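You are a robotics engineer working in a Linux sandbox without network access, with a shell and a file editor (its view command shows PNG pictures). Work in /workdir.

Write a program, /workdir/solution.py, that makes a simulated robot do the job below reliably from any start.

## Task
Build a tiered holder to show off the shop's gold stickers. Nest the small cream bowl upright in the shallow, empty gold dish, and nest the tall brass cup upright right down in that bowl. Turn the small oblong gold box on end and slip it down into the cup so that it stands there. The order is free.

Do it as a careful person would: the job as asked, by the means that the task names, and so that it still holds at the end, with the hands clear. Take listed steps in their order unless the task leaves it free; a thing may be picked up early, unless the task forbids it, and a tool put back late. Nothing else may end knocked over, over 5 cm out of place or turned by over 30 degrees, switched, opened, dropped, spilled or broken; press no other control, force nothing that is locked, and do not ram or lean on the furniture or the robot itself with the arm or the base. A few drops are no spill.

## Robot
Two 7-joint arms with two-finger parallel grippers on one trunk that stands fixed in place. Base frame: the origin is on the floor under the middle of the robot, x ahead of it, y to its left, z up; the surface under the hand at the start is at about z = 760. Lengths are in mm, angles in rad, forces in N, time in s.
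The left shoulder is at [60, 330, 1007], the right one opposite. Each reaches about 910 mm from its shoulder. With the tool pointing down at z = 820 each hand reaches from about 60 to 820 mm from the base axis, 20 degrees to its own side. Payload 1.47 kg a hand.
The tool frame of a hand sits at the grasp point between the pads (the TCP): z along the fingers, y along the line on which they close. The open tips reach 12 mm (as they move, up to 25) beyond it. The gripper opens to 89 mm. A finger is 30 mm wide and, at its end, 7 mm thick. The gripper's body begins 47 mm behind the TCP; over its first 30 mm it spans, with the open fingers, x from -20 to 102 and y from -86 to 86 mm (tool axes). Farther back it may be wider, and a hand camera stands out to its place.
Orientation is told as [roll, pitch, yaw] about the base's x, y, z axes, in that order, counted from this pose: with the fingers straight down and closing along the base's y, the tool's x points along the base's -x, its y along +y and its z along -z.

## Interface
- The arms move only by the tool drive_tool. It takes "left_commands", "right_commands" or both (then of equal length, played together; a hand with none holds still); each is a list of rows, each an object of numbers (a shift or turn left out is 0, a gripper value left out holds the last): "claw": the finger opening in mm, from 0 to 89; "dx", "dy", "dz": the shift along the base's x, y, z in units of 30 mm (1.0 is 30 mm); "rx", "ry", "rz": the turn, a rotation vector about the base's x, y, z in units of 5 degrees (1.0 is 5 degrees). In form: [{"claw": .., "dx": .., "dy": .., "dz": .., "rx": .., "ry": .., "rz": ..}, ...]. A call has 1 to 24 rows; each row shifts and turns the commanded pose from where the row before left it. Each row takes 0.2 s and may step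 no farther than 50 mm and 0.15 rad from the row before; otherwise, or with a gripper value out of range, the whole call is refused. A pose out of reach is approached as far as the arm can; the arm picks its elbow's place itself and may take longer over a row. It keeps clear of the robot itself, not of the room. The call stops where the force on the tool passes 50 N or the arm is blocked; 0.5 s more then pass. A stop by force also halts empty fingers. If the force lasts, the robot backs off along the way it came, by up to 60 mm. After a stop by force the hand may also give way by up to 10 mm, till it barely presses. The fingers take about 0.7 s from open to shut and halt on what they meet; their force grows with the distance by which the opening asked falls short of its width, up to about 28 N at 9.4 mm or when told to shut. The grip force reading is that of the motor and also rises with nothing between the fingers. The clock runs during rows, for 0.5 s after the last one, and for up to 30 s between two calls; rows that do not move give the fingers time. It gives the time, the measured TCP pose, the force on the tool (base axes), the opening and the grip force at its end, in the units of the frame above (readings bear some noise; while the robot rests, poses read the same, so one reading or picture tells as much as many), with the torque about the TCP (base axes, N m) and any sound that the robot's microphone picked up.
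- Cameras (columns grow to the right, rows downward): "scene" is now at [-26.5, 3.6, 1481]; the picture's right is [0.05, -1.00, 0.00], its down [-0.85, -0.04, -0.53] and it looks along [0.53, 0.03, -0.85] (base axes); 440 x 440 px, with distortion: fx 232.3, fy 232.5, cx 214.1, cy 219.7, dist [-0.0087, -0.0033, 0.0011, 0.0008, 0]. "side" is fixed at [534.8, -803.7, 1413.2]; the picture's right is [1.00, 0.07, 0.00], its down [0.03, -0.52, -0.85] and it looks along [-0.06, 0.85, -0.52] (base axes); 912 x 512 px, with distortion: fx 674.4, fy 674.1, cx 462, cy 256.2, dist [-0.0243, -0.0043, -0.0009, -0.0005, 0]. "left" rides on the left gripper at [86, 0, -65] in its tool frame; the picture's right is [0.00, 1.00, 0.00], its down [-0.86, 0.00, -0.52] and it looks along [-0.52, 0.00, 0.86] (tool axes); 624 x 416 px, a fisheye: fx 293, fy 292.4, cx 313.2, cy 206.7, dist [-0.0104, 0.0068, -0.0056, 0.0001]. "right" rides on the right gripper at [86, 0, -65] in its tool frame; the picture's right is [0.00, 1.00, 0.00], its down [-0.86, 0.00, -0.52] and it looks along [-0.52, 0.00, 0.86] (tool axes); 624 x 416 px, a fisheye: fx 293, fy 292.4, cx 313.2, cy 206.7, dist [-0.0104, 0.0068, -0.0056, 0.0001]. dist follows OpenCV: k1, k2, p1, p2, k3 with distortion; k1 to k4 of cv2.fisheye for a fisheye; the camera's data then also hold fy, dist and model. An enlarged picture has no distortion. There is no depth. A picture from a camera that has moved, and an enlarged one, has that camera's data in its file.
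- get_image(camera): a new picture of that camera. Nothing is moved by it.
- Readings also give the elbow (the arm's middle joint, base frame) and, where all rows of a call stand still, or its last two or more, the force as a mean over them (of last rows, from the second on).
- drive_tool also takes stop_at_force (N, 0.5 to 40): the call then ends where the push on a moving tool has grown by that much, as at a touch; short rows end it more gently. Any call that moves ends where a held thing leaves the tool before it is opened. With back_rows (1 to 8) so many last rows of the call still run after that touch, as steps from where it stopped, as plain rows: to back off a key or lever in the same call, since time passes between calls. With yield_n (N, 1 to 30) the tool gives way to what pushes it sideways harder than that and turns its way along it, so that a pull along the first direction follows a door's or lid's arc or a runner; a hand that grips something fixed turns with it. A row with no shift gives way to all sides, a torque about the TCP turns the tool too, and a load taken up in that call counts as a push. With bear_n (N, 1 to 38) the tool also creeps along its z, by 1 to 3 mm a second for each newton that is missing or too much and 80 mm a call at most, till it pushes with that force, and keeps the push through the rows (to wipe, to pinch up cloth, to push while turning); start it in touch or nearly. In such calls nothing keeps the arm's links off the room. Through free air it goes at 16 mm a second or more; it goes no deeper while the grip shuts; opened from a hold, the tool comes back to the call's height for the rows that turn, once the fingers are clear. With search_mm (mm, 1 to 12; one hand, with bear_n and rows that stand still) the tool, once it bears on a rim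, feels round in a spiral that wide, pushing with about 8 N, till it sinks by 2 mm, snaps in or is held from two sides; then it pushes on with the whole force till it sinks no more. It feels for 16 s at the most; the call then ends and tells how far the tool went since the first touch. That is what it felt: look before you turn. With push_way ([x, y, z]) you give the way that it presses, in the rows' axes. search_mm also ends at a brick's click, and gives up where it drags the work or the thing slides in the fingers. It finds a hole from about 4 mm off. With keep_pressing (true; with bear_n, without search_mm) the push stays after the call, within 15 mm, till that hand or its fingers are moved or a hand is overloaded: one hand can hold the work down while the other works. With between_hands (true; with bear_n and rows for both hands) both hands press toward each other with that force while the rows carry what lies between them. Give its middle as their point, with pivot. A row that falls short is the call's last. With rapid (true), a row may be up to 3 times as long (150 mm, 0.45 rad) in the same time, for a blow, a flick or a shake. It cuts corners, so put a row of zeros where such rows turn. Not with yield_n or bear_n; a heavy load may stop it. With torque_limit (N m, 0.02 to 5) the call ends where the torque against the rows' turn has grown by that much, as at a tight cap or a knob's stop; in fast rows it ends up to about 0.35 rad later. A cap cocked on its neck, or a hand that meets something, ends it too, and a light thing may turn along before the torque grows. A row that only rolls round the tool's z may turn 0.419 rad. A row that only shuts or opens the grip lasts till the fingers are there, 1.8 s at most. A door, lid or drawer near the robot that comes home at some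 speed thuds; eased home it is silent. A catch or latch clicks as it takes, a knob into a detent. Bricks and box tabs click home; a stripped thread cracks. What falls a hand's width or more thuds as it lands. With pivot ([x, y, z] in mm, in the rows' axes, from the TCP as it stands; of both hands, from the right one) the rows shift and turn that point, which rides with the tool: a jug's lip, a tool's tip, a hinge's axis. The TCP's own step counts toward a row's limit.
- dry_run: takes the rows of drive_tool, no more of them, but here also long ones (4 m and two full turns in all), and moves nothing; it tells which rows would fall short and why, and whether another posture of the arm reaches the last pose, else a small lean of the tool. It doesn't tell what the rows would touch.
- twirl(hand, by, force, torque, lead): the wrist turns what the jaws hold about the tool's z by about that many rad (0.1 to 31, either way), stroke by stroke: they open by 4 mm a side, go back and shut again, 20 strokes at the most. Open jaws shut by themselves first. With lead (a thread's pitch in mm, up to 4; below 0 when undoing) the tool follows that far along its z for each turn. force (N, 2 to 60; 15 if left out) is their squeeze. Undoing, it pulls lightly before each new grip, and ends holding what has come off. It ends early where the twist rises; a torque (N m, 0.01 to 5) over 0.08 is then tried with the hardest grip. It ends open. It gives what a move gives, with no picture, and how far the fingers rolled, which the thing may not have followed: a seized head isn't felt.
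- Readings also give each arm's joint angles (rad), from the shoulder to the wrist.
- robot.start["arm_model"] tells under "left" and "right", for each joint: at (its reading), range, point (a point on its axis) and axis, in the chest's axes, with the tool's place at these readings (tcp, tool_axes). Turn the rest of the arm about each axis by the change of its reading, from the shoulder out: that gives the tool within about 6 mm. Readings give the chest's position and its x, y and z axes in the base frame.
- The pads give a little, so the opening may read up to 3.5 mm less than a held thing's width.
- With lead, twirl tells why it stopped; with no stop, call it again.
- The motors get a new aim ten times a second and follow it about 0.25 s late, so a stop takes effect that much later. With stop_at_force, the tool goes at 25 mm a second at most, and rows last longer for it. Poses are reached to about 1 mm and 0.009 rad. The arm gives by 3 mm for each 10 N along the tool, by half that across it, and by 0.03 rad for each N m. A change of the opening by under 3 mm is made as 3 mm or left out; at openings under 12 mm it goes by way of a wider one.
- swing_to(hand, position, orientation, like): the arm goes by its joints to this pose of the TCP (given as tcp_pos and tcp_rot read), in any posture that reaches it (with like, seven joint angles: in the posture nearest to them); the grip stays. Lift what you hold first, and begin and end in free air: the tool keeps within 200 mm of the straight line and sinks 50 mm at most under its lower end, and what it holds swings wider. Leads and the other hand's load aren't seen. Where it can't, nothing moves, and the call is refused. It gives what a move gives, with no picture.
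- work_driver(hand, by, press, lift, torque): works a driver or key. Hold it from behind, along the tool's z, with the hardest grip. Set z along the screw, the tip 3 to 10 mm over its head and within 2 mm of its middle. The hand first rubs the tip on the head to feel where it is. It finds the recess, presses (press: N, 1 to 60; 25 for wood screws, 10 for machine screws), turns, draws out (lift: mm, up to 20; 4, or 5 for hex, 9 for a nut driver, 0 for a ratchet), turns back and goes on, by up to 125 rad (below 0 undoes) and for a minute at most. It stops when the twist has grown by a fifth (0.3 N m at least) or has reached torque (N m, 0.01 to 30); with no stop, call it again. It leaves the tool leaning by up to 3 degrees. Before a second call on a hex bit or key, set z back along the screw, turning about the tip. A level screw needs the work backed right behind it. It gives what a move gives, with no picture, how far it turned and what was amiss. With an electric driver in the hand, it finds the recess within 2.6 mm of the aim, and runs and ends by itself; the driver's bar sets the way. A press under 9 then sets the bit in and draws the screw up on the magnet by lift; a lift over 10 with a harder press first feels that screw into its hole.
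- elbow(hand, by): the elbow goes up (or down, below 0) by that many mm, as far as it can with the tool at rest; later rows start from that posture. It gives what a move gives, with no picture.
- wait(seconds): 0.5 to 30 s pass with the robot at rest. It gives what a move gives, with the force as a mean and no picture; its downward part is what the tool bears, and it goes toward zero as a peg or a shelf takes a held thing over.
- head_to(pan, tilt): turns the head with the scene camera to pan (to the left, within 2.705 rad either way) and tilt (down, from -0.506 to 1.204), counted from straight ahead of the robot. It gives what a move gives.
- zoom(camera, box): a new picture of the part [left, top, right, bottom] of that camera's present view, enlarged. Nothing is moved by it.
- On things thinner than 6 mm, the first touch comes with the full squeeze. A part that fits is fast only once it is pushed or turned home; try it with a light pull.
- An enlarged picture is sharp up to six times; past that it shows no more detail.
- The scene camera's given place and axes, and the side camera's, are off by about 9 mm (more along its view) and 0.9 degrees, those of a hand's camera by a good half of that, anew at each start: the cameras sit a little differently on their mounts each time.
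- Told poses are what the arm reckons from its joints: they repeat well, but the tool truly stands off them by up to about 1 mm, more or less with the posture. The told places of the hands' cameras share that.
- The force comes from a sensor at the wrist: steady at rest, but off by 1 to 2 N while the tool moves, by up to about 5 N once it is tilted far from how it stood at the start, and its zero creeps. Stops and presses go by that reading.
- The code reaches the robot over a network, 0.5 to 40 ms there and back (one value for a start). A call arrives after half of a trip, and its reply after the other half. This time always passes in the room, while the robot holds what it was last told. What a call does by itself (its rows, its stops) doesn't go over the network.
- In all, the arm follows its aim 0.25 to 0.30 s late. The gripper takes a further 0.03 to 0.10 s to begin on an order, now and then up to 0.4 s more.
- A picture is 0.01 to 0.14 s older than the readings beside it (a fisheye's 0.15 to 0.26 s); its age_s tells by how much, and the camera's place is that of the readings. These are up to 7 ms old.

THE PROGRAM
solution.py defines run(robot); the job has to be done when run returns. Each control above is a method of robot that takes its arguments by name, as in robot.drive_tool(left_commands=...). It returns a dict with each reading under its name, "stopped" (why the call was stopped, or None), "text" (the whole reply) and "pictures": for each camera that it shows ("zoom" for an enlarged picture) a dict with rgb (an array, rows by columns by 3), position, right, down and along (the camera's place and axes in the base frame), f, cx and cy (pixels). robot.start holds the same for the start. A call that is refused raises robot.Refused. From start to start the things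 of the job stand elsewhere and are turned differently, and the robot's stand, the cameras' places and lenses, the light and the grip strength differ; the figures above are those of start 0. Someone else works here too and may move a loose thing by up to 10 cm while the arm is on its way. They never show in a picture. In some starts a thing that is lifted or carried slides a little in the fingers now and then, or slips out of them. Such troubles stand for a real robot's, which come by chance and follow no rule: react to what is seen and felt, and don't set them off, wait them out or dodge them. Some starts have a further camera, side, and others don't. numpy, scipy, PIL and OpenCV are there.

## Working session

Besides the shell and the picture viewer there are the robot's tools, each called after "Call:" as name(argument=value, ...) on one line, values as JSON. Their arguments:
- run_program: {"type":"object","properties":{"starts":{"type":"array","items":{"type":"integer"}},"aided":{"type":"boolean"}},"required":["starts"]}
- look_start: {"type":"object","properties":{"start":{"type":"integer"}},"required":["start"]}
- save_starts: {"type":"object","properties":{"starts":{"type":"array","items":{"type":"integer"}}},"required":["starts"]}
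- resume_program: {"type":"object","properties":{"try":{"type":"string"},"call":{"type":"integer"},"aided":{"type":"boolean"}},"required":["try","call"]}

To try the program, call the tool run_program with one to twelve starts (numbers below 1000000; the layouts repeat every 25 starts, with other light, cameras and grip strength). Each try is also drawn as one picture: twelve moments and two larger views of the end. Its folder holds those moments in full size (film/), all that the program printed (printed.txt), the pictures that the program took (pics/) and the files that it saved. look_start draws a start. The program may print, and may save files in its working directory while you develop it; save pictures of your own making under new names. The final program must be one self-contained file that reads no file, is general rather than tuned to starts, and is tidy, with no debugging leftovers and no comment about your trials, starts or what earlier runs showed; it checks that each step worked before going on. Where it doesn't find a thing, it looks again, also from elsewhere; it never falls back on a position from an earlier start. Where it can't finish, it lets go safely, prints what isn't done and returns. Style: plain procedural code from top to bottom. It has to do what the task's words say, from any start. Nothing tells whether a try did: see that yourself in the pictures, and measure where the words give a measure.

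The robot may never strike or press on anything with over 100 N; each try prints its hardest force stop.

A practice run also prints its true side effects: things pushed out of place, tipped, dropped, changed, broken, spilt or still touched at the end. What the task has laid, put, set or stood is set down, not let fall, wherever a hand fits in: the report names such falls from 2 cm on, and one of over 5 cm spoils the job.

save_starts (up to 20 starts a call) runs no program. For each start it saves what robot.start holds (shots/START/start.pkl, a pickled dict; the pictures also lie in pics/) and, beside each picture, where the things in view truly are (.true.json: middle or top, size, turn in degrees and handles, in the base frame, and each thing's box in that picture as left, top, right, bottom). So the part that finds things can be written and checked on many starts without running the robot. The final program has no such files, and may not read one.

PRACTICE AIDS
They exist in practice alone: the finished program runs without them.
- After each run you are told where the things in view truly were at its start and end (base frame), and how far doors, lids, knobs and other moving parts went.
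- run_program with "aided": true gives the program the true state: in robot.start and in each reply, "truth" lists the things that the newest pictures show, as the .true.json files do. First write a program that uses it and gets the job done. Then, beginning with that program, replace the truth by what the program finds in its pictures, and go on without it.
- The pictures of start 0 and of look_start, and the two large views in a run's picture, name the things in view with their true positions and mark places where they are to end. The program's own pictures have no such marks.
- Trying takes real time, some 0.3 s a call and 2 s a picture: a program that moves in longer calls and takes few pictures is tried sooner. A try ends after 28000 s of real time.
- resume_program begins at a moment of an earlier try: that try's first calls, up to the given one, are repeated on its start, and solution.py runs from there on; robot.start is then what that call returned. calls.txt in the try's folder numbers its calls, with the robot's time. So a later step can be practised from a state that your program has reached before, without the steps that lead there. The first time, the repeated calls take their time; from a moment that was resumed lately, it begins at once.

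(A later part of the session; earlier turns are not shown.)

```bash
cd /workdir && cat src/a_vis.py
```

```text
import cv2
import numpy as np
from scipy import ndimage
from scipy.optimize import least_squares
from scipy.spatial.transform import Rotation

# Lengths are in mm, angles in degrees. A pose is a pair: position and axes (as columns) in the base frame.
TABLE = 760.0
UP = np.array([0.0, 0.0, 1.0])
DOWN = np.diag([-1.0, 1.0, -1.0])
CAMERA = np.array([86.0, 0.0, -65.0])
SHOULDER = (60.0, 330.0)
DESK = (120.0, 960.0, -620.0, 660.0)
MAP_STEP = 6.0
HIGH = 985.0
GLARE = np.log(245 + 10)
SIDE = {"left": 1, "right": -1}

# A round thing is placed by the middle of its rim, the box by its middle; z runs along their height or length.
BOX = np.array([37.5, 30.5, 100.0])
RADIUS = {"dish": 54.6, "bowl": 55.6, "cup": 42.3}
FOOT = {"dish": 28.0, "bowl": 36.0, "cup": 43.0}
HEIGHT = {"dish": 17.0, "bowl": 48.0, "cup": 100.0, "box": BOX[2] / 2}

# What each thing goes into, and how far under that rim its foot comes to rest.
BASE = {"bowl": "dish", "cup": "bowl", "box": "cup"}
SINK = {"bowl": 13.0, "cup": 31.5, "box": 96.0}


class Trouble(Exception):
    """A step did not go as it should."""


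# ---------------------------------------------------------------- geometry

def unit(v):
    v = np.asarray(v, float)
    return v / (np.linalg.norm(v, axis=-1, keepdims=True) + 1e-12)


def turn(vector):
    return Rotation.from_rotvec(vector).as_matrix()


def apart(a, b):
    """Level distance between two points."""
    return float(np.hypot(a[0] - b[0], a[1] - b[1]))


def angle_between(a, b):
    return float(np.degrees(np.arccos(np.clip(unit(a) @ unit(b), -1, 1))))


def heading(degrees):
    return np.array([np.cos(np.radians(degrees)), np.sin(np.radians(degrees)), 0.0])


def at_height(point, z):
    return np.array([point[0], point[1], z], float)


def circle(radius, z=0.0, count=90):
    a = np.arange(count) * 2 * np.pi / count
    return np.column_stack([radius * np.cos(a), radius * np.sin(a), np.full(count, z)])


def cuboid(low, high):
    return np.array([[x, y, z] for x in (low[0], high[0]) for y in (low[1], high[1]) for z in (low[2], high[2])], float)


def plane(area, z, step):
    """Points of a level grid over area (x0, x1, y0, y1); its rows run along x."""
    x, y = np.meshgrid(np.arange(area[0], area[1], step), np.arange(area[2], area[3], step), indexing="ij")
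    return np.stack([x, y, np.full(x.shape, float(z))], -1)


def around(point, reach):
    return point[0] - reach, point[0] + reach, point[1] - reach, point[1] + reach


def make_thing(kind, centre, axes=np.eye(3), sunk=False):
    """A thing at a pose; sunk tells that its lower part is hidden in what it stands in."""
    return {"kind": kind, "centre": np.array(centre, float), "axes": np.array(axes, float), "sunk": sunk}


def outline(thing):
    """Points whose hull holds the thing."""
    kind = thing["kind"]
    if kind == "box":
        points = cuboid(-BOX / 2, BOX / 2)
    else:
        points = np.vstack([circle(RADIUS[kind] + 1, 0, 24), circle(FOOT[kind], -HEIGHT[kind], 24),
                            circle(0.7 * RADIUS[kind] + 0.3 * FOOT[kind] + 1, -0.6 * HEIGHT[kind], 24)])
    return thing["centre"] + points @ thing["axes"].T


def foot(thing):
    return thing["centre"] - HEIGHT[thing["kind"]] * thing["axes"][:, 2]


def lean(thing):
    return angle_between(thing["axes"][:, 2], UP)


def righting(thing):
    """The least turn that brings the thing upright."""
    return turn(unit(np.cross(thing["axes"][:, 2], UP)) * np.radians(lean(thing)))


def levelled(thing):
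    """The thing set level where it nearly is, and on the table where it nearly stands on it."""
    n = np.argmax(np.abs(thing["axes"][2]))
    up = thing["axes"][:, n] * np.sign(thing["axes"][2, n])
    if angle_between(up, UP) > 3.5:
        return thing
    thing = dict(thing, axes=turn(np.cross(up, UP)) @ thing["axes"])
    gap = outline(thing)[:, 2].min() - TABLE
    return dict(thing, centre=thing["centre"] - UP * gap * (gap < 3.5))


def carried(thing, before, after):
    """The thing after the tool that holds it has gone from one pose to another."""
    rotation = after[1] @ before[1].T
    return dict(thing, centre=after[0] + rotation @ (thing["centre"] - before[0]), axes=rotation @ thing["axes"])


def placing(thing, pose, rotation, place):
    """The tool pose at which the thing held at pose is turned by rotation and has its foot at place."""
    return place + rotation @ (pose[0] - foot(thing)), rotation @ pose[1]


def hand_parts(opening):
    """Convex pieces of the fingers, their links and the gripper's body, in tool axes."""
    inner, tip = opening / 2, 24.5 - 12 * max(0.0, (opening - 35) / 54) ** 2
    parts = [cuboid([-17, -53, -90], [17, 53, -51])]
    for side in ([1, 1, 1], [1, -1, 1]):
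        parts.append(side * cuboid([-15, inner, tip - 42], [15, inner + 8, tip]))
        parts.append(side * cuboid([-7, inner, tip - 42], [7, inner + 15, tip - 8]))
        parts.append(side * np.vstack([cuboid([-12, inner + 2, tip - 50], [12, inner + 17, tip - 40]),
                                       cuboid([-12, 0.5 * inner + 6, -55], [12, 0.8 * inner + 53, -42])]))
    return parts


# ---------------------------------------------------------------- cameras

def make_view(picture, error=np.zeros(6)):
    """A picture with its camera; error is how the camera is shifted and turned on its mount."""
    axes = np.column_stack([picture["right"], picture["down"], picture["along"]])
    return {"picture": picture, "position": picture["position"] + axes @ error[:3], "axes": axes @ turn(error[3:])}


def project(view, points):
    """Pixel places of base-frame points in a hand camera's fisheye picture."""
    picture = view["picture"]
    x, y, z = np.moveaxis((points - view["position"]) @ view["axes"], -1, 0)
    k = picture["dist"]
    r = np.hypot(x, y) + 1e-9
    t = np.minimum(np.arctan2(r, z), 1.5)
    t2 = t * t
    scale = t * (1 + t2 * (k[0] + t2 * (k[1] + t2 * (k[2] + t2 * k[3])))) / r
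    return np.stack([picture["cx"] + picture["f"] * x * scale, picture["cy"] + picture["fy"] * y * scale], -1)


def sample(image, pixels):
    pixels = pixels.astype(np.float32)
    return cv2.remap(image, pixels[..., 0], pixels[..., 1], cv2.INTER_LINEAR)


def without(view, points, margin=3):
    """The view with the hull of these points masked out."""
    hull = cv2.convexHull(np.round(project(view, points)).astype(np.int32))
    mask = view["mask"].copy()
    cv2.fillConvexPoly(mask, hull, 0)
    cv2.polylines(mask, [hull], True, 0, 2 * margin)
    return {**view, "mask": mask}


def hand_view(picture, error, pose, opening):
    """A hand camera's view in log colours, with the dark corners and the hand itself masked out."""
    view = make_view(picture, error)
    rgb = picture["rgb"].astype(np.float32)
    view["log"] = np.log(cv2.GaussianBlur(rgb, (0, 0), 0.7) + 10)
    v, u = np.mgrid[:rgb.shape[0], :rgb.shape[1]]
    mask = (np.hypot(u - picture["cx"], v - picture["cy"]) < 1.02 * picture["f"]).astype(np.uint8)
    view["mask"] = cv2.erode(mask, np.ones((5, 5)), borderValue=0)
    for part in hand_parts(opening):
        view = without(view, pose[0] + part @ pose[1].T, 4)
    slopes = np.hypot(*np.gradient(view["log"], axis=(0, 1)))
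    view["grain"] = float(np.percentile(np.linalg.norm(slopes, axis=-1)[view["mask"] > 0], 30))
    return view


def calibrate(views):
    """How a hand camera really sits on its mount, from features that several of its views share."""
    sift = cv2.SIFT_create(2500, contrastThreshold=0.02)
    grid = plane((350, 1000, -600, 600), TABLE + 25, 1.0)
    found = []
    for view in views:
        pixels = project(view, grid)
        grey = sample(cv2.cvtColor(view["picture"]["rgb"], cv2.COLOR_RGB2GRAY), pixels)
        keys, descriptors = sift.detectAndCompute(grey, cv2.erode(sample(view["mask"], pixels), np.ones((9, 9))))
        found.append(([grid[0, 0] + [k.pt[1], k.pt[0], 0] for k in keys], descriptors))
    index, rays = [], []
    for i, (places_i, descriptors_i) in enumerate(found):
        for j, (places_j, descriptors_j) in enumerate(found[:i]):
            if min(len(places_i), len(places_j)) < 2 or np.linalg.norm(views[i]["position"] - views[j]["position"]) < 40:
                continue
            for best, second in cv2.BFMatcher().knnMatch(descriptors_i, descriptors_j, k=2):
                a, b = places_i[best.queryIdx], places_j[best.trainIdx]
                if best.distance < 0.72 * second.distance and apart(a, b) < 120:
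                    index.append((i, j))
                    rays.append([(p - views[n]["position"]) @ views[n]["axes"] for p, n in ((a, i), (b, j))])
    if len(index) < 40:
        return np.zeros(6)
    index, rays = np.array(index), unit(rays)
    spread = np.array([4, 4, 4, 0.008, 0.008, 0.008])

    def misses(x):
        moved = [make_view(view["picture"], x * spread) for view in views]
        origins = np.array([view["position"] for view in moved])[index]
        ways = np.einsum("npij,npj->npi", np.array([view["axes"] for view in moved])[index], rays)
        sides = np.cross(unit(origins[:, 1] - origins[:, 0])[:, None], ways)
        gaps = np.sum(sides[:, 0] * ways[:, 1], -1) / np.sqrt(np.sum(sides**2, (1, 2)) / 2)
        return np.r_[300 * gaps, 1.5 * x]

    x = np.zeros(6)
    for scale in (4.0, 1.5, 0.7):
        x = least_squares(misses, x, loss="cauchy", f_scale=scale).x
    return x * spread


# ---------------------------------------------------------------- finding things

def edge_field(view, grid):
    """Edges as seen on a plane, as complex numbers of twice their normal's angle, and where the view shows it."""
    pixels = project(view, grid)
    seen = cv2.erode(sample(view["mask"], pixels), np.ones((3, 3))).astype(np.float32)
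    per_cell = np.sqrt(np.sum(np.gradient(pixels, axis=0) ** 2 + np.gradient(pixels, axis=1) ** 2, -1) / 2)
    gx, gy = np.gradient(sample(view["log"], pixels), axis=(0, 1))
    field = np.sum((gx + 1j * gy) ** 2, -1) / (np.sum(gx**2 + gy**2, -1) + (3 * view["grain"] * per_cell) ** 2 + 1e-9)
    return field * seen, seen


def correlate(field, kernel):
    return (cv2.filter2D(field.real.astype(np.float32), -1, kernel.real.astype(np.float32), borderType=cv2.BORDER_CONSTANT)
            + cv2.filter2D(field.imag.astype(np.float32), -1, kernel.imag.astype(np.float32), borderType=cv2.BORDER_CONSTANT))


def peaks(score, count, gap):
    score = score.copy()
    for _ in range(count):
        i, j = np.unravel_index(np.argmax(score), score.shape)
        yield i, j, float(score[i, j])
        score[max(0, i - gap):i + gap + 1, max(0, j - gap):j + gap + 1] = -1


def search_rims(views, kind, area, heights, count=4, step=2.0):
    """Likely places of a level rim of this kind, best first."""
    radius = RADIUS[kind]
    half = int(radius / step) + 4
    offsets = step * (np.arange(-half, half + 1)[:, None] + 1j * np.arange(-half, half + 1))
    band = np.exp(-0.5 * ((np.abs(offsets) - radius) / 1.8) ** 2)
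    band /= band.sum()
    scores = []
    for z in heights:
        grid = plane(area, z, step)
        field, seen = map(sum, zip(*[edge_field(view, grid) for view in views]))
        weight = np.maximum(seen, 1)
        shown = correlate(seen / weight + 0j, band + 0j)
        scores.append(correlate(field / weight, band * np.exp(2j * np.angle(offsets))) / np.maximum(shown, 0.6))
    best = np.argmax(scores, 0)
    centres = [at_height(grid[i, j], heights[best[i, j]]) for i, j, _ in peaks(np.max(scores, 0), count, 8)]
    return [make_thing(kind, centre, sunk=centre[2] > TABLE + HEIGHT[kind] + 15) for centre in centres]


def search_boxes(views, area, poses, count=5, step=2.0):
    """Likely poses of the box, best first; poses lists (its upright edge, the height of its top face)."""
    half = int(56 / step)
    offsets = step * (np.arange(-half, half + 1)[:, None] + 1j * np.arange(-half, half + 1))
    found = []
    for upright, z in poses:
        grid = plane(area, z, step)
        field, seen = map(sum, zip(*[edge_field(view, grid) for view in views]))
        field /= np.maximum(seen, 1)
        first, second = [n for n in range(3) if n != upright]
        length, width = BOX[first] / 2, BOX[second] / 2
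        yaws = np.arange(0, 180, 6 if upright == 2 else 4)
        scores = []
        for yaw in np.radians(yaws):
            local = offsets * np.exp(-1j * yaw)
            sides = []
            for along, across, reach, offset, normal in ((local.real, local.imag, length, width, -1),
                                                         (local.imag, local.real, width, length, 1)):
                for sign in (1, -1):
                    band = np.exp(-0.5 * ((across - sign * offset) / 1.6) ** 2) * (np.abs(along) < reach - 2)
                    sides.append(correlate(field, band / band.sum() * normal * np.exp(2j * yaw)))
            scores.append(0.5 * np.mean(sides, 0) + 0.5 * np.min(sides, 0))
        best = np.argmax(scores, 0)
        for i, j, score in peaks(np.max(scores, 0), count, 5):
            axes = np.zeros((3, 3))
            axes[:, first], axes[:, upright] = heading(yaws[best[i, j]]), UP
            axes[:, second] = np.cross(axes[:, (second + 1) % 3], axes[:, (second + 2) % 3])
            found.append((score, make_thing("box", grid[i, j] - UP * BOX[upright] / 2, axes, z > TABLE + BOX[2] + 15)))
    return [thing for _, thing in sorted(found, key=lambda pair: -pair[0])[:count]]


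def model_edges(thing, view):
    """Points and tangents, in the thing's own axes, of the edges that this view may show, and which are sure to show."""
    kind = thing["kind"]
    eye = (view["position"] - thing["centre"]) @ thing["axes"]
    if kind == "box":
        points, tangents = [], []
        for n in range(3):
            a, b = (n + 1) % 3, (n + 2) % 3
            for sign_a, sign_b in ((1, 1), (1, -1), (-1, 1), (-1, -1)):
                if max(sign_a * eye[a] - BOX[a] / 2, sign_b * eye[b] - BOX[b] / 2) > 0.1 * np.linalg.norm(eye):
                    for along in np.arange(3 - BOX[n] / 2, BOX[n] / 2 - 2, 3.0):
                        point = np.zeros(3)
                        point[[n, a, b]] = along, sign_a * BOX[a] / 2, sign_b * BOX[b] / 2
                        points.append(point)
                        tangents.append(np.eye(3)[n])
        points, tangents, face = np.array(points), np.array(tangents), np.argmax(np.abs(eye) - BOX / 2)
        if thing["sunk"]:
            top = points[:, 2] == BOX[2] / 2
            return points[top], tangents[top], np.ones(top.sum(), bool)
        return points, tangents, points[:, face] == np.sign(eye[face]) * BOX[face] / 2
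    rim, bottom, sides = circle(RADIUS[kind]), np.zeros((0, 3)), np.zeros((0, 3))
    if kind == "cup" and np.hypot(eye[0], eye[1]) > max(1.4 * FOOT[kind], 0.5 * abs(eye[2])):
        facing = rim[:, :2] @ eye[:2] > FOOT[kind] ** 2
        rim = rim[facing | (eye[2] > 0)]
        bottom = circle(FOOT[kind], -HEIGHT[kind])[(facing | (eye[2] < -HEIGHT[kind])) & (not thing["sunk"])]
        bearing, spread = np.arctan2(eye[1], eye[0]), np.arccos(FOOT[kind] / np.hypot(eye[0], eye[1]))
        sides = np.array([FOOT[kind] * heading(np.degrees(bearing + sign * spread)) - UP * depth
                          for sign in (1, -1) for depth in np.arange(6, 60 if thing["sunk"] else 96, 4.0)])
    tangents = np.vstack([unit(np.cross(UP, np.vstack([bottom, rim]))), np.tile(UP, (len(sides), 1))])
    return np.vstack([bottom, rim, sides]), tangents, np.arange(len(tangents)) >= len(bottom)


def edge_profiles(view, points, tangents, offsets):
    """Strength of edges that run along the model's edge, at pixel offsets to its side."""
    pixels = project(view, points)
    ways = project(view, points + tangents) - pixels
    normals = unit(ways) @ [[0, 1], [-1, 0]]
    line = pixels[:, None] + offsets[:, None] * normals[:, None]
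    across = sum(sample(view["log"], line + normals[:, None] * 0.7 + s * unit(ways)[:, None])
                 - sample(view["log"], line - normals[:, None] * 0.7 + s * unit(ways)[:, None]) for s in (-1.3, 0, 1.3)) / 4.2
    along = (sample(view["log"], line + unit(ways)[:, None]) - sample(view["log"], line - unit(ways)[:, None])) / 2
    across, along = np.linalg.norm(across, axis=-1), np.linalg.norm(along, axis=-1)
    strength = np.maximum(across - 1.5 * along - view["grain"], 0) * sample(view["mask"], line)
    glare = sample(view["log"], line[:, np.abs(offsets) <= 2]).min((1, 2)) > GLARE
    seen = (sample(view["mask"], pixels[:, None])[:, 0] > 0) & ~glare
    return pixels, normals, strength * seen[:, None], seen


def fit(thing, views, play=(10, 10, 10, 10, 10, 10), pose=None, reach=5.0):
    """Draw the thing's edges onto those in the views. play: how far it may shift along and turn about the axes of pose."""
    pivot, frame = pose or (thing["centre"], np.eye(3))
    spread = np.r_[play[:3], np.radians(play[3:])].astype(float)
    offsets = np.arange(-3 * reach - 2, 3 * reach + 2.1, 0.5)

    def posed(x):
        step = x * spread
        return carried(thing, (pivot, frame), (pivot + frame @ step[:3], frame @ turn(step[3:])))

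    x = np.zeros(6)
    for window in np.r_[np.geomspace(reach, 1.3, 10), [1.3] * 4]:
        now, nudged = posed(x), [posed(x + 1e-3 * e) for e in np.eye(6)]
        normal, right, backing, strengths, total = np.eye(6), -x, 0, [], 0
        for view in views:
            points, tangents, sure = model_edges(now, view)
            if len(points) == 0:
                continue
            pixels, normals, strength, seen = edge_profiles(
                view, now["centre"] + points @ now["axes"].T, tangents @ now["axes"].T, offsets)
            slopes = np.column_stack([np.sum((project(view, n["centre"] + points @ n["axes"].T) - pixels) * normals, 1)
                                      for n in nudged]) / 1e-3
            width = window if thing["kind"] == "box" else max(window, 1.3 * view["picture"]["f"]
                                                              / np.linalg.norm(now["centre"] - view["position"]))
            near = np.exp(-0.5 * (offsets / width) ** 2)
            pull = strength / (strength + 0.15) * near
            weight = pull.sum(1) / (pull.sum(1) + 0.06 * near.sum())
            shift = pull @ offsets / (pull.sum(1) + 1e-9)
            normal += 0.3 * (slopes.T * weight) @ slopes
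            right += 0.3 * (slopes.T * weight) @ (1.5 * shift)
            strongest = strength[sure & seen][:, np.abs(offsets) <= 1.3 * width].max(1)
            backing, total = backing + np.sum(strongest > 2.5 * view["grain"]), total + sure.sum()
            strengths.extend(strongest)
        x = x + np.linalg.solve(normal, right)
    return dict(posed(x), support=backing / max(len(strengths), 0.25 * total, 1), shown=len(strengths) / max(total, 1),
                sharpness=np.median(strengths or [0]))


def colour_of(thing, view):
    """Brightness and warmth (red over blue) at points of the thing's top, but for those lost in glare."""
    if thing["kind"] == "box":
        upright = np.argmax(np.abs(thing["axes"][2]))
        points = np.stack(np.meshgrid(*[[np.sign(thing["axes"][2, n]) * BOX[n] / 2] if n == upright
                                        else np.linspace(-0.38, 0.38, 9) * BOX[n] for n in range(3)]), -1).reshape(-1, 3)
    else:
        points = np.vstack([circle(share * RADIUS[thing["kind"]], 0, 30) for share in (0.35, 0.6, 0.75, 0.87)])
    pixels = project(view, thing["centre"] + points @ thing["axes"].T)[:, None]
    red, green, blue = sample(view["log"], pixels)[:, 0].T
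    seen = (sample(view["mask"], pixels)[:, 0] > 0) & (green < GLARE)
    return np.column_stack([(red + green) / 2, red - blue])[seen]
```

```bash
cd /workdir && cat src/b_find.py src/c_arm.py
```

```text
def best_views(thing, views, count):
    """The views that show the thing largest and least hidden."""
    def worth(view):
        seen = sample(view["mask"], project(view, outline(thing))[:, None]).mean()
        return seen**2 / np.linalg.norm(view["position"] - thing["centre"])

    return sorted(views, key=worth, reverse=True)[:count]


def looks_right(thing, views):
    """Whether the colour fits: cream for the bowl, gold or brass for the others."""
    colours = np.vstack([colour_of(thing, view) for view in views])
    if len(colours) < 20:
        return thing["kind"] == "bowl"
    brightness, warmth = np.median(colours, 0)
    if thing["kind"] == "bowl":
        return warmth < 0.8 and brightness > 4.3
    return warmth > (0.55 if thing["kind"] == "box" else 0.8)


def guesses(kind, views, area, thorough):
    """Poses worth a closer fit: resting in the usual ways or, if thorough, also raised and tilted."""
    if kind == "box":
        poses = [(1, TABLE + BOX[1])]
        if thorough:
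            poses += [(n, TABLE + BOX[n] + rise) for n in (0, 1, 2) for rise in (0, 22, 44)]
        return search_boxes(views, area, poses, 8 if thorough else 4)
    rises = {"dish": [0], "bowl": [2], "cup": [0, 21]}[kind]
    return search_rims(views, kind, area, [TABLE + HEIGHT[kind] + rise for rise in rises + [10] * thorough], 3)


def recognise(kind, views, area, expected=None):
    """The thing of this kind as the views show it in the area, or None."""
    for thorough in (False, True):
        found = []
        for guess in ([expected] if expected else []) + guesses(kind, views, area, thorough):
            near = best_views(guess, views, 4)
            thing = fit(guess, near)
            if thing["support"] > 0.72 and outline(thing)[:, 2].min() > TABLE - 8 and looks_right(thing, near):
                found.append(thing)
        if found:
            thing = max(found, key=lambda thing: thing["support"])
            if kind == "box" and thing["axes"][2, 2] < 0:
                thing["axes"] = thing["axes"] * [1, -1, -1]
            return thing
    return None


# ---------------------------------------------------------------- obstacles

def map_desk(views):
    """Heights above the table of whatever stands on it, in cells of MAP_STEP over DESK."""
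    def seen_on(images, z):
        pixels = [project(view, plane(DESK, z, MAP_STEP)) for view in views]
        return (np.array([sample(image, p) for image, p in zip(images, pixels)]),
                np.array([sample(view["mask"], p) for view, p in zip(views, pixels)], np.float32))

    def low_share(values, shown):
        ordered = np.sort(np.where(shown > 0, values, 99), 0)
        return np.take_along_axis(ordered, (shown.sum(0) // 3).astype(int)[None], 0)[0] * (shown.sum(0) > 2)

    images = [np.log(cv2.GaussianBlur(view["picture"]["rgb"].astype(np.float32), (0, 0), 1.0) + 40) for view in views]
    slopes = [np.linalg.norm(np.hypot(*np.gradient(image, axis=(0, 1))), axis=-1) for image in images]
    edges = low_share(*seen_on([cv2.GaussianBlur(np.minimum(s / 0.12, 1) ** 2, (0, 0), 3) for s in slopes], TABLE))
    colours, shown = seen_on(images, TABLE)
    colours = np.ma.masked_where(np.repeat(shown[..., None] == 0, 3, -1), colours)
    exposures = np.ma.median((colours - np.ma.median(colours, 0)).reshape(len(views), -1, 3), 1).filled(0)
    images = [image - exposure.astype(np.float32) for image, exposure in zip(images, exposures)]
    shade = low_share(*seen_on([image.mean(-1) for image in images], TABLE))
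    covered = (edges > 0.25) | (shade > np.percentile(shade[shade > 0], 25) + 0.6)
    covered = ndimage.binary_opening(ndimage.binary_closing(covered), np.ones((4, 4)))

    levels, costs = np.arange(0, 136, 8.0), []
    for level in levels:
        colours, shown = seen_on(images, TABLE + level)
        weights = shown
        for _ in range(3):
            mean = (colours * weights[..., None]).sum(0) / (weights.sum(0)[..., None] + 1e-6)
            gaps = np.abs(colours - mean).mean(-1)
            weights = shown / (gaps + 0.05)
        cost = ((np.minimum(gaps, 0.25) * shown).sum(0) + 0.3) / (shown.sum(0) + 1.5)
        costs.append(cv2.GaussianBlur(cost, (0, 0), 1.3) + 0.0001 * level)
    heights = ndimage.median_filter(levels[np.argmin(costs, 0)], 3) * covered
    return np.maximum(ndimage.grey_closing(heights, 7), 48) * covered


def cells(points, shape):
    index = np.round((points - [DESK[0], DESK[2], TABLE]) / MAP_STEP).astype(int)
    return tuple(np.clip(index[..., n], 0, size - 1) for n, size in enumerate(shape))


def heights_with(job, left_out):
    """The map of the desk with the things of the job drawn in, but for those left out."""
    heights = job["map"].copy()
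    for kind, thing in job["things"].items():
        if thing and kind not in left_out:
            points = outline(thing)
            patch = np.zeros(heights.shape, np.uint8)
            cv2.fillConvexPoly(patch, cv2.convexHull(np.column_stack(cells(points, heights.shape)[::-1]).astype(np.int32)), 1)
            heights = np.maximum(heights, patch * (points[:, 2].max() - TABLE))
    return heights


def free_room(heights):
    """Distance to the nearest obstacle for each cell of the space over the desk."""
    return ndimage.distance_transform_edt(np.arange(0, 200, MAP_STEP) >= heights[..., None], sampling=MAP_STEP)


def hand_points(opening):
    """Points all over the gripper, its camera and the wrist, in tool axes."""
    parts = hand_parts(opening) + [cuboid([17, -22, -100], [108, 22, -62]), cuboid([-57, -35, -125], [0, 35, -85]),
                                   cuboid([-42, -42, -250], [42, 42, -90])]
    points = np.vstack([(part + share * (part[:, None] - part)).reshape(-1, 3) for part in parts for share in (1 / 3, 1)])
    return points[np.unique(np.round(points / 14), axis=0, return_index=True)[1]]


def crowding(room, points):
    """Nothing for points that keep well clear; over 1 where they would touch something, the table or the trunk."""
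    near = np.clip(1 - room[cells(points, room.shape)] / 45, 0, 1) ** 2
    trunk = np.clip(2 - np.hypot(points[:, 0], points[:, 1]).min() / 70, 0, 2)
    return near.max() + 4 * near.mean() + 3 * trunk + 3 * (points[:, 2].min() < TABLE + 1)


# ---------------------------------------------------------------- the arms

def attitude(yaw, pitch=0.0, roll=0.0):
    return Rotation.from_euler("ZYX", [yaw, pitch, roll], degrees=True).as_matrix() @ DOWN


def outward(hand, position):
    """The direction from the hand's shoulder to a place."""
    return float(np.degrees(np.arctan2(position[1] - SHOULDER[1] * SIDE[hand], position[0] - SHOULDER[0])))


def angles_of(hand, pose):
    """Yaw, pitch and roll, with the yaw counted within the range of the last joint."""
    yaw, pitch, roll = Rotation.from_matrix(pose[1] @ DOWN).as_euler("ZYX", degrees=True)
    start = outward(hand, pose[0])
    return np.array([start + (yaw - start) % 360, pitch, roll])


def posture(job, hand, pose):
    """Joint angles near the plain elbow-up posture that reach the pose, and how strained they are."""
    model = {key: np.array(value) for key, value in job["robot"].start["arm_model"][hand].items() if key != "slides"}
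    bearing = outward(hand, pose[0])
    plain = np.radians([-SIDE[hand] * bearing, 0, 0, 115, 0, 70, SIDE[hand] * (angles_of(hand, pose)[0] - bearing - 180)])
    target, joints = pose[0] - job["robot"].start["chest position"], plain
    for step in range(30):
        rotation, shift, points, axes = np.eye(3), np.zeros(3), [], []
        for point, axis, change in zip(model["point"], model["axis"], turn((joints - model["at"])[:, None] * model["axis"])):
            points.append(rotation @ point + shift)
            axes.append(rotation @ axis)
            shift, rotation = shift + rotation @ (point - change @ point), rotation @ change
        tip = rotation @ model["tcp"] + shift
        miss = np.r_[target - tip, 200 * Rotation.from_matrix(pose[1] @ model["tool_axes"] @ rotation.T).as_rotvec()]
        slopes = np.vstack([np.cross(axes, tip - np.array(points)).T, 200 * np.array(axes).T])
        inverse = slopes.T @ np.linalg.inv(slopes @ slopes.T + 100 * np.eye(6))
        homing = 0.3 * (plain - joints) * [0.3, 0, 1, 0, 0.3, 0, 0] * (step < 20)
        joints = np.clip(joints + np.clip(inverse @ (miss - slopes @ homing) + homing, -0.3, 0.3), *model["range"].T)
    spare = np.minimum(joints - model["range"][:, 0], model["range"][:, 1] - joints)
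    if np.linalg.norm(miss) > 3 or spare.min() < 0.08:
        return joints, np.inf
    return joints, float(3 * np.sum(np.maximum(0.55 - spare, 0) ** 2) + 0.03 * np.sum((joints - plain) ** 2))


def choose(job, options, noted=True):
    """The best of the options (cost, hand, poses, ...) whose poses the arm reaches; noted, it is shunned if it fails."""
    best, least = None, np.inf
    for option in sorted(options, key=lambda option: option[0]):
        cost, hand, poses = option[:3]
        if cost >= least:
            break
        cost += max(posture(job, hand, pose)[1] for pose in poses)
        cost += sum(hand == used and np.linalg.norm(poses[0][0] - pose[0]) < 60 and np.trace(poses[0][1].T @ pose[1]) > 2.4
                    for used, pose in job["failed"])
        if cost < least:
            best, least = option, cost
    if best is None:
        raise Trouble("it is out of reach")
    if noted:
        job["last"] = best[1], best[2][0]
    return best


def tool(job, hand):
    reading = job["reading"]
    return np.array(reading[hand + "_tcp_pos"]), Rotation.from_euler("xyz", reading[hand + "_tcp_rot"]).as_matrix() @ DOWN


def width(job, hand):
    return job["reading"][hand + "_grip_width"]


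def drive(job, hand, rows, **options):
    try:
        job["reading"] = job["robot"].drive_tool(**{hand + "_commands": rows}, **options)
    except job["robot"].Refused as refusal:
        raise Trouble(str(refusal)) from None
    return job["reading"]["stopped"]


def move(job, hand, position, axes=None, step=35.0, touch=None, slack=6.0):
    """Go in a straight line. With touch (N), stop at that push and tell whether it came."""
    start = tool(job, hand)
    first, last = angles_of(hand, start), angles_of(hand, (position, start[1] if axes is None else axes))
    count = int(max(1, np.ceil(np.linalg.norm(position - start[0]) / step), np.ceil(np.linalg.norm(last - first) / 6)))
    turns = Rotation.from_euler("ZYX", np.linspace(first, last, count + 1), degrees=True)
    rows = [dict(zip(("dx", "dy", "dz", "rx", "ry", "rz"), np.r_[(position - start[0]) / count / 30, vector / 5].tolist()))
            for vector in np.degrees((turns[1:] * turns[:-1].inv()).as_rotvec())]
    for n in range(0, count, 24):
        stopped = drive(job, hand, rows[n:n + 24], **({"stop_at_force": touch} if touch else {}))
        if stopped and touch and "as was asked" in stopped:
            return True
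        if stopped:
            raise Trouble(stopped)
    if np.linalg.norm(tool(job, hand)[0] - position) > slack:
        raise Trouble("the arm fell short")
    return False


def set_jaws(job, hand, opening):
    drive(job, hand, [{"claw": float(opening)}])


def backed(pose, distance):
    """The pose drawn back along the way by which the hand comes to it."""
    return pose[0] + distance * unit(UP - pose[1][:, 2]), pose[1]


def raised(pose):
    """The pose from which the hand comes down to this one."""
    return backed(pose, max(0.0, HIGH - pose[0][2]) / unit(UP - pose[1][:, 2])[2])


def rise(job, hand):
    """Bring the hand up clear of everything on the desk, drawing it back a little if it is tilted."""
    pose = tool(job, hand)
    if pose[0][2] < HIGH - 8:
        move(job, hand, raised(pose)[0], slack=np.inf)
    pose = tool(job, hand)
    if pose[0][2] < HIGH - 30:
        move(job, hand, at_height(pose[0], HIGH), attitude(angles_of(hand, pose)[0]), slack=50)


def swing(job, hand, pose):
    """Go to a pose high over the desk, in a fresh posture."""
    rise(job, hand)
    orientation = Rotation.from_matrix(pose[1] @ DOWN).as_euler("xyz").tolist()
    try:
        job["reading"] = job["robot"].swing_to(hand=hand, position=pose[0].tolist(), orientation=orientation,
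                                               like=posture(job, hand, pose)[0].tolist())
    except job["robot"].Refused:
        move(job, hand, *pose)
    if job["reading"]["stopped"]:
        raise Trouble(job["reading"]["stopped"])


def park(job, hand):
    position = np.array([280.0, 540.0 * SIDE[hand], 1060.0])
    if np.linalg.norm(tool(job, hand)[0] - position) > 20:
        swing(job, hand, (position, attitude(180)))


def go(job, hand, pose):
    """Take the empty hand to a pose from above, with the other one out of the way."""
    park(job, "left" if hand == "right" else "right")
    job["hand"] = hand
    swing(job, hand, raised(pose))
    if pose[0][2] < HIGH - 1:
        move(job, hand, *pose)


def hand_cost(job, hand, position):
    """A liking for the hand on that side, and a slight one for the hand already at work."""
    return (max(0.0, -SIDE[hand] * position[1]) / 200) ** 2 + 0.05 * (hand != job["hand"])


# ---------------------------------------------------------------- looking

def look(job, hand):
    job["reading"] = job["robot"].wait(seconds=0.5)
    picture = job["robot"].get_image(camera=hand)["pictures"][hand]
    return hand_view(picture, job["error"][hand], tool(job, hand), width(job, hand))


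def tour(job, hand, stops):
    """Views from stops (x, y on the hand's side, z, yaw, pitch) high over the desk."""
    views = []
    for x, y, z, yaw, pitch in stops:
        try:
            go(job, hand, (np.array([x, SIDE[hand] * y, z], float), attitude(SIDE[hand] * yaw, pitch)))
            views.append(look(job, hand))
        except Trouble as trouble:
            print("A view is left out:", trouble)
    return views


def survey(job):
    """Look over the whole desk, learn how the hand cameras sit, find the things and map all else."""
    stops = [(520, 150, 1000, 20, 0), (560, 120, 1000, 100, 0), (560, 220, 1000, 250, 0), (670, 60, 985, 180, 40),
             (520, 100, 1020, 180, 30), (310, 80, 1050, 180, 20), (330, 290, 1050, 180, 20)]
    views = []
    for hand in ("right", "left"):
        seen = tour(job, hand, stops)
        job["error"][hand] = calibrate(seen)
        views += [dict(view, **make_view(view["picture"], job["error"][hand])) for view in seen]
    for kind in HEIGHT:
        job["things"][kind] = recognise(kind, views, DESK)
    for thing in filter(None, job["things"].values()):
        views = [without(view, outline(thing), 9) for view in views]
    job["map"] = map_desk(views)


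def look_over(job, place, spin=0):
    """Two views of a place: one from above and one aslant."""
    options = []
    for hand in SIDE:
        for pitch, cost in ((25, 0.0), (10, 0.1), (45, 0.2)):
            for swerve in (0, 40, -40, 80, -80, 120, -120):
                axes = attitude(outward(hand, place) + 180 + swerve, pitch)
                ray = axes @ [-0.44, 0, 0.9]
                position = place + ray * max(195, 1035 - place[2]) / ray[2] - axes @ CAMERA
                for side in (1, -1):
                    poses = [(position + side * shift * axes[:, 1], axes) for shift in (-15, 160)]
                    options.append((cost + abs(swerve - spin) / 300 + hand_cost(job, hand, poses[1][0])
                                    + hand_cost(job, hand, place), hand, poses))
    _, hand, poses = choose(job, options)
    go(job, hand, poses[0])
    views = [look(job, hand)]
    move(job, hand, *poses[1])
    return views + [look(job, hand)]


def locate(job, kind):
    """Look at the thing from close by; if it is not where it was, seek it round about and then all over the desk."""
    guess = job["things"][kind]
    for attempt in range(5):
        if guess is None:
            stops = [(300 + 30 * attempt, 70, 1040, 180, 25), (320, 300, 1040, 180, 25), (480, 60 + 40 * attempt, 1020, 180, 30),
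                     (660, 110, 990, 180, 40)]
            guess = recognise(kind, tour(job, "right", stops) + tour(job, "left", stops), DESK)
            continue
        views = look_over(job, guess["centre"], 60 * (attempt % 2))
        thing = recognise(kind, views, around(guess["centre"], 190), guess)
        if thing and apart(thing["centre"], guess["centre"]) < 50:
            job["things"][kind] = thing
            job["unsure"].discard(kind)
            return views
        guess = thing or (guess if attempt == 0 else None)
    raise Trouble(f"the {kind} is not to be seen")
```

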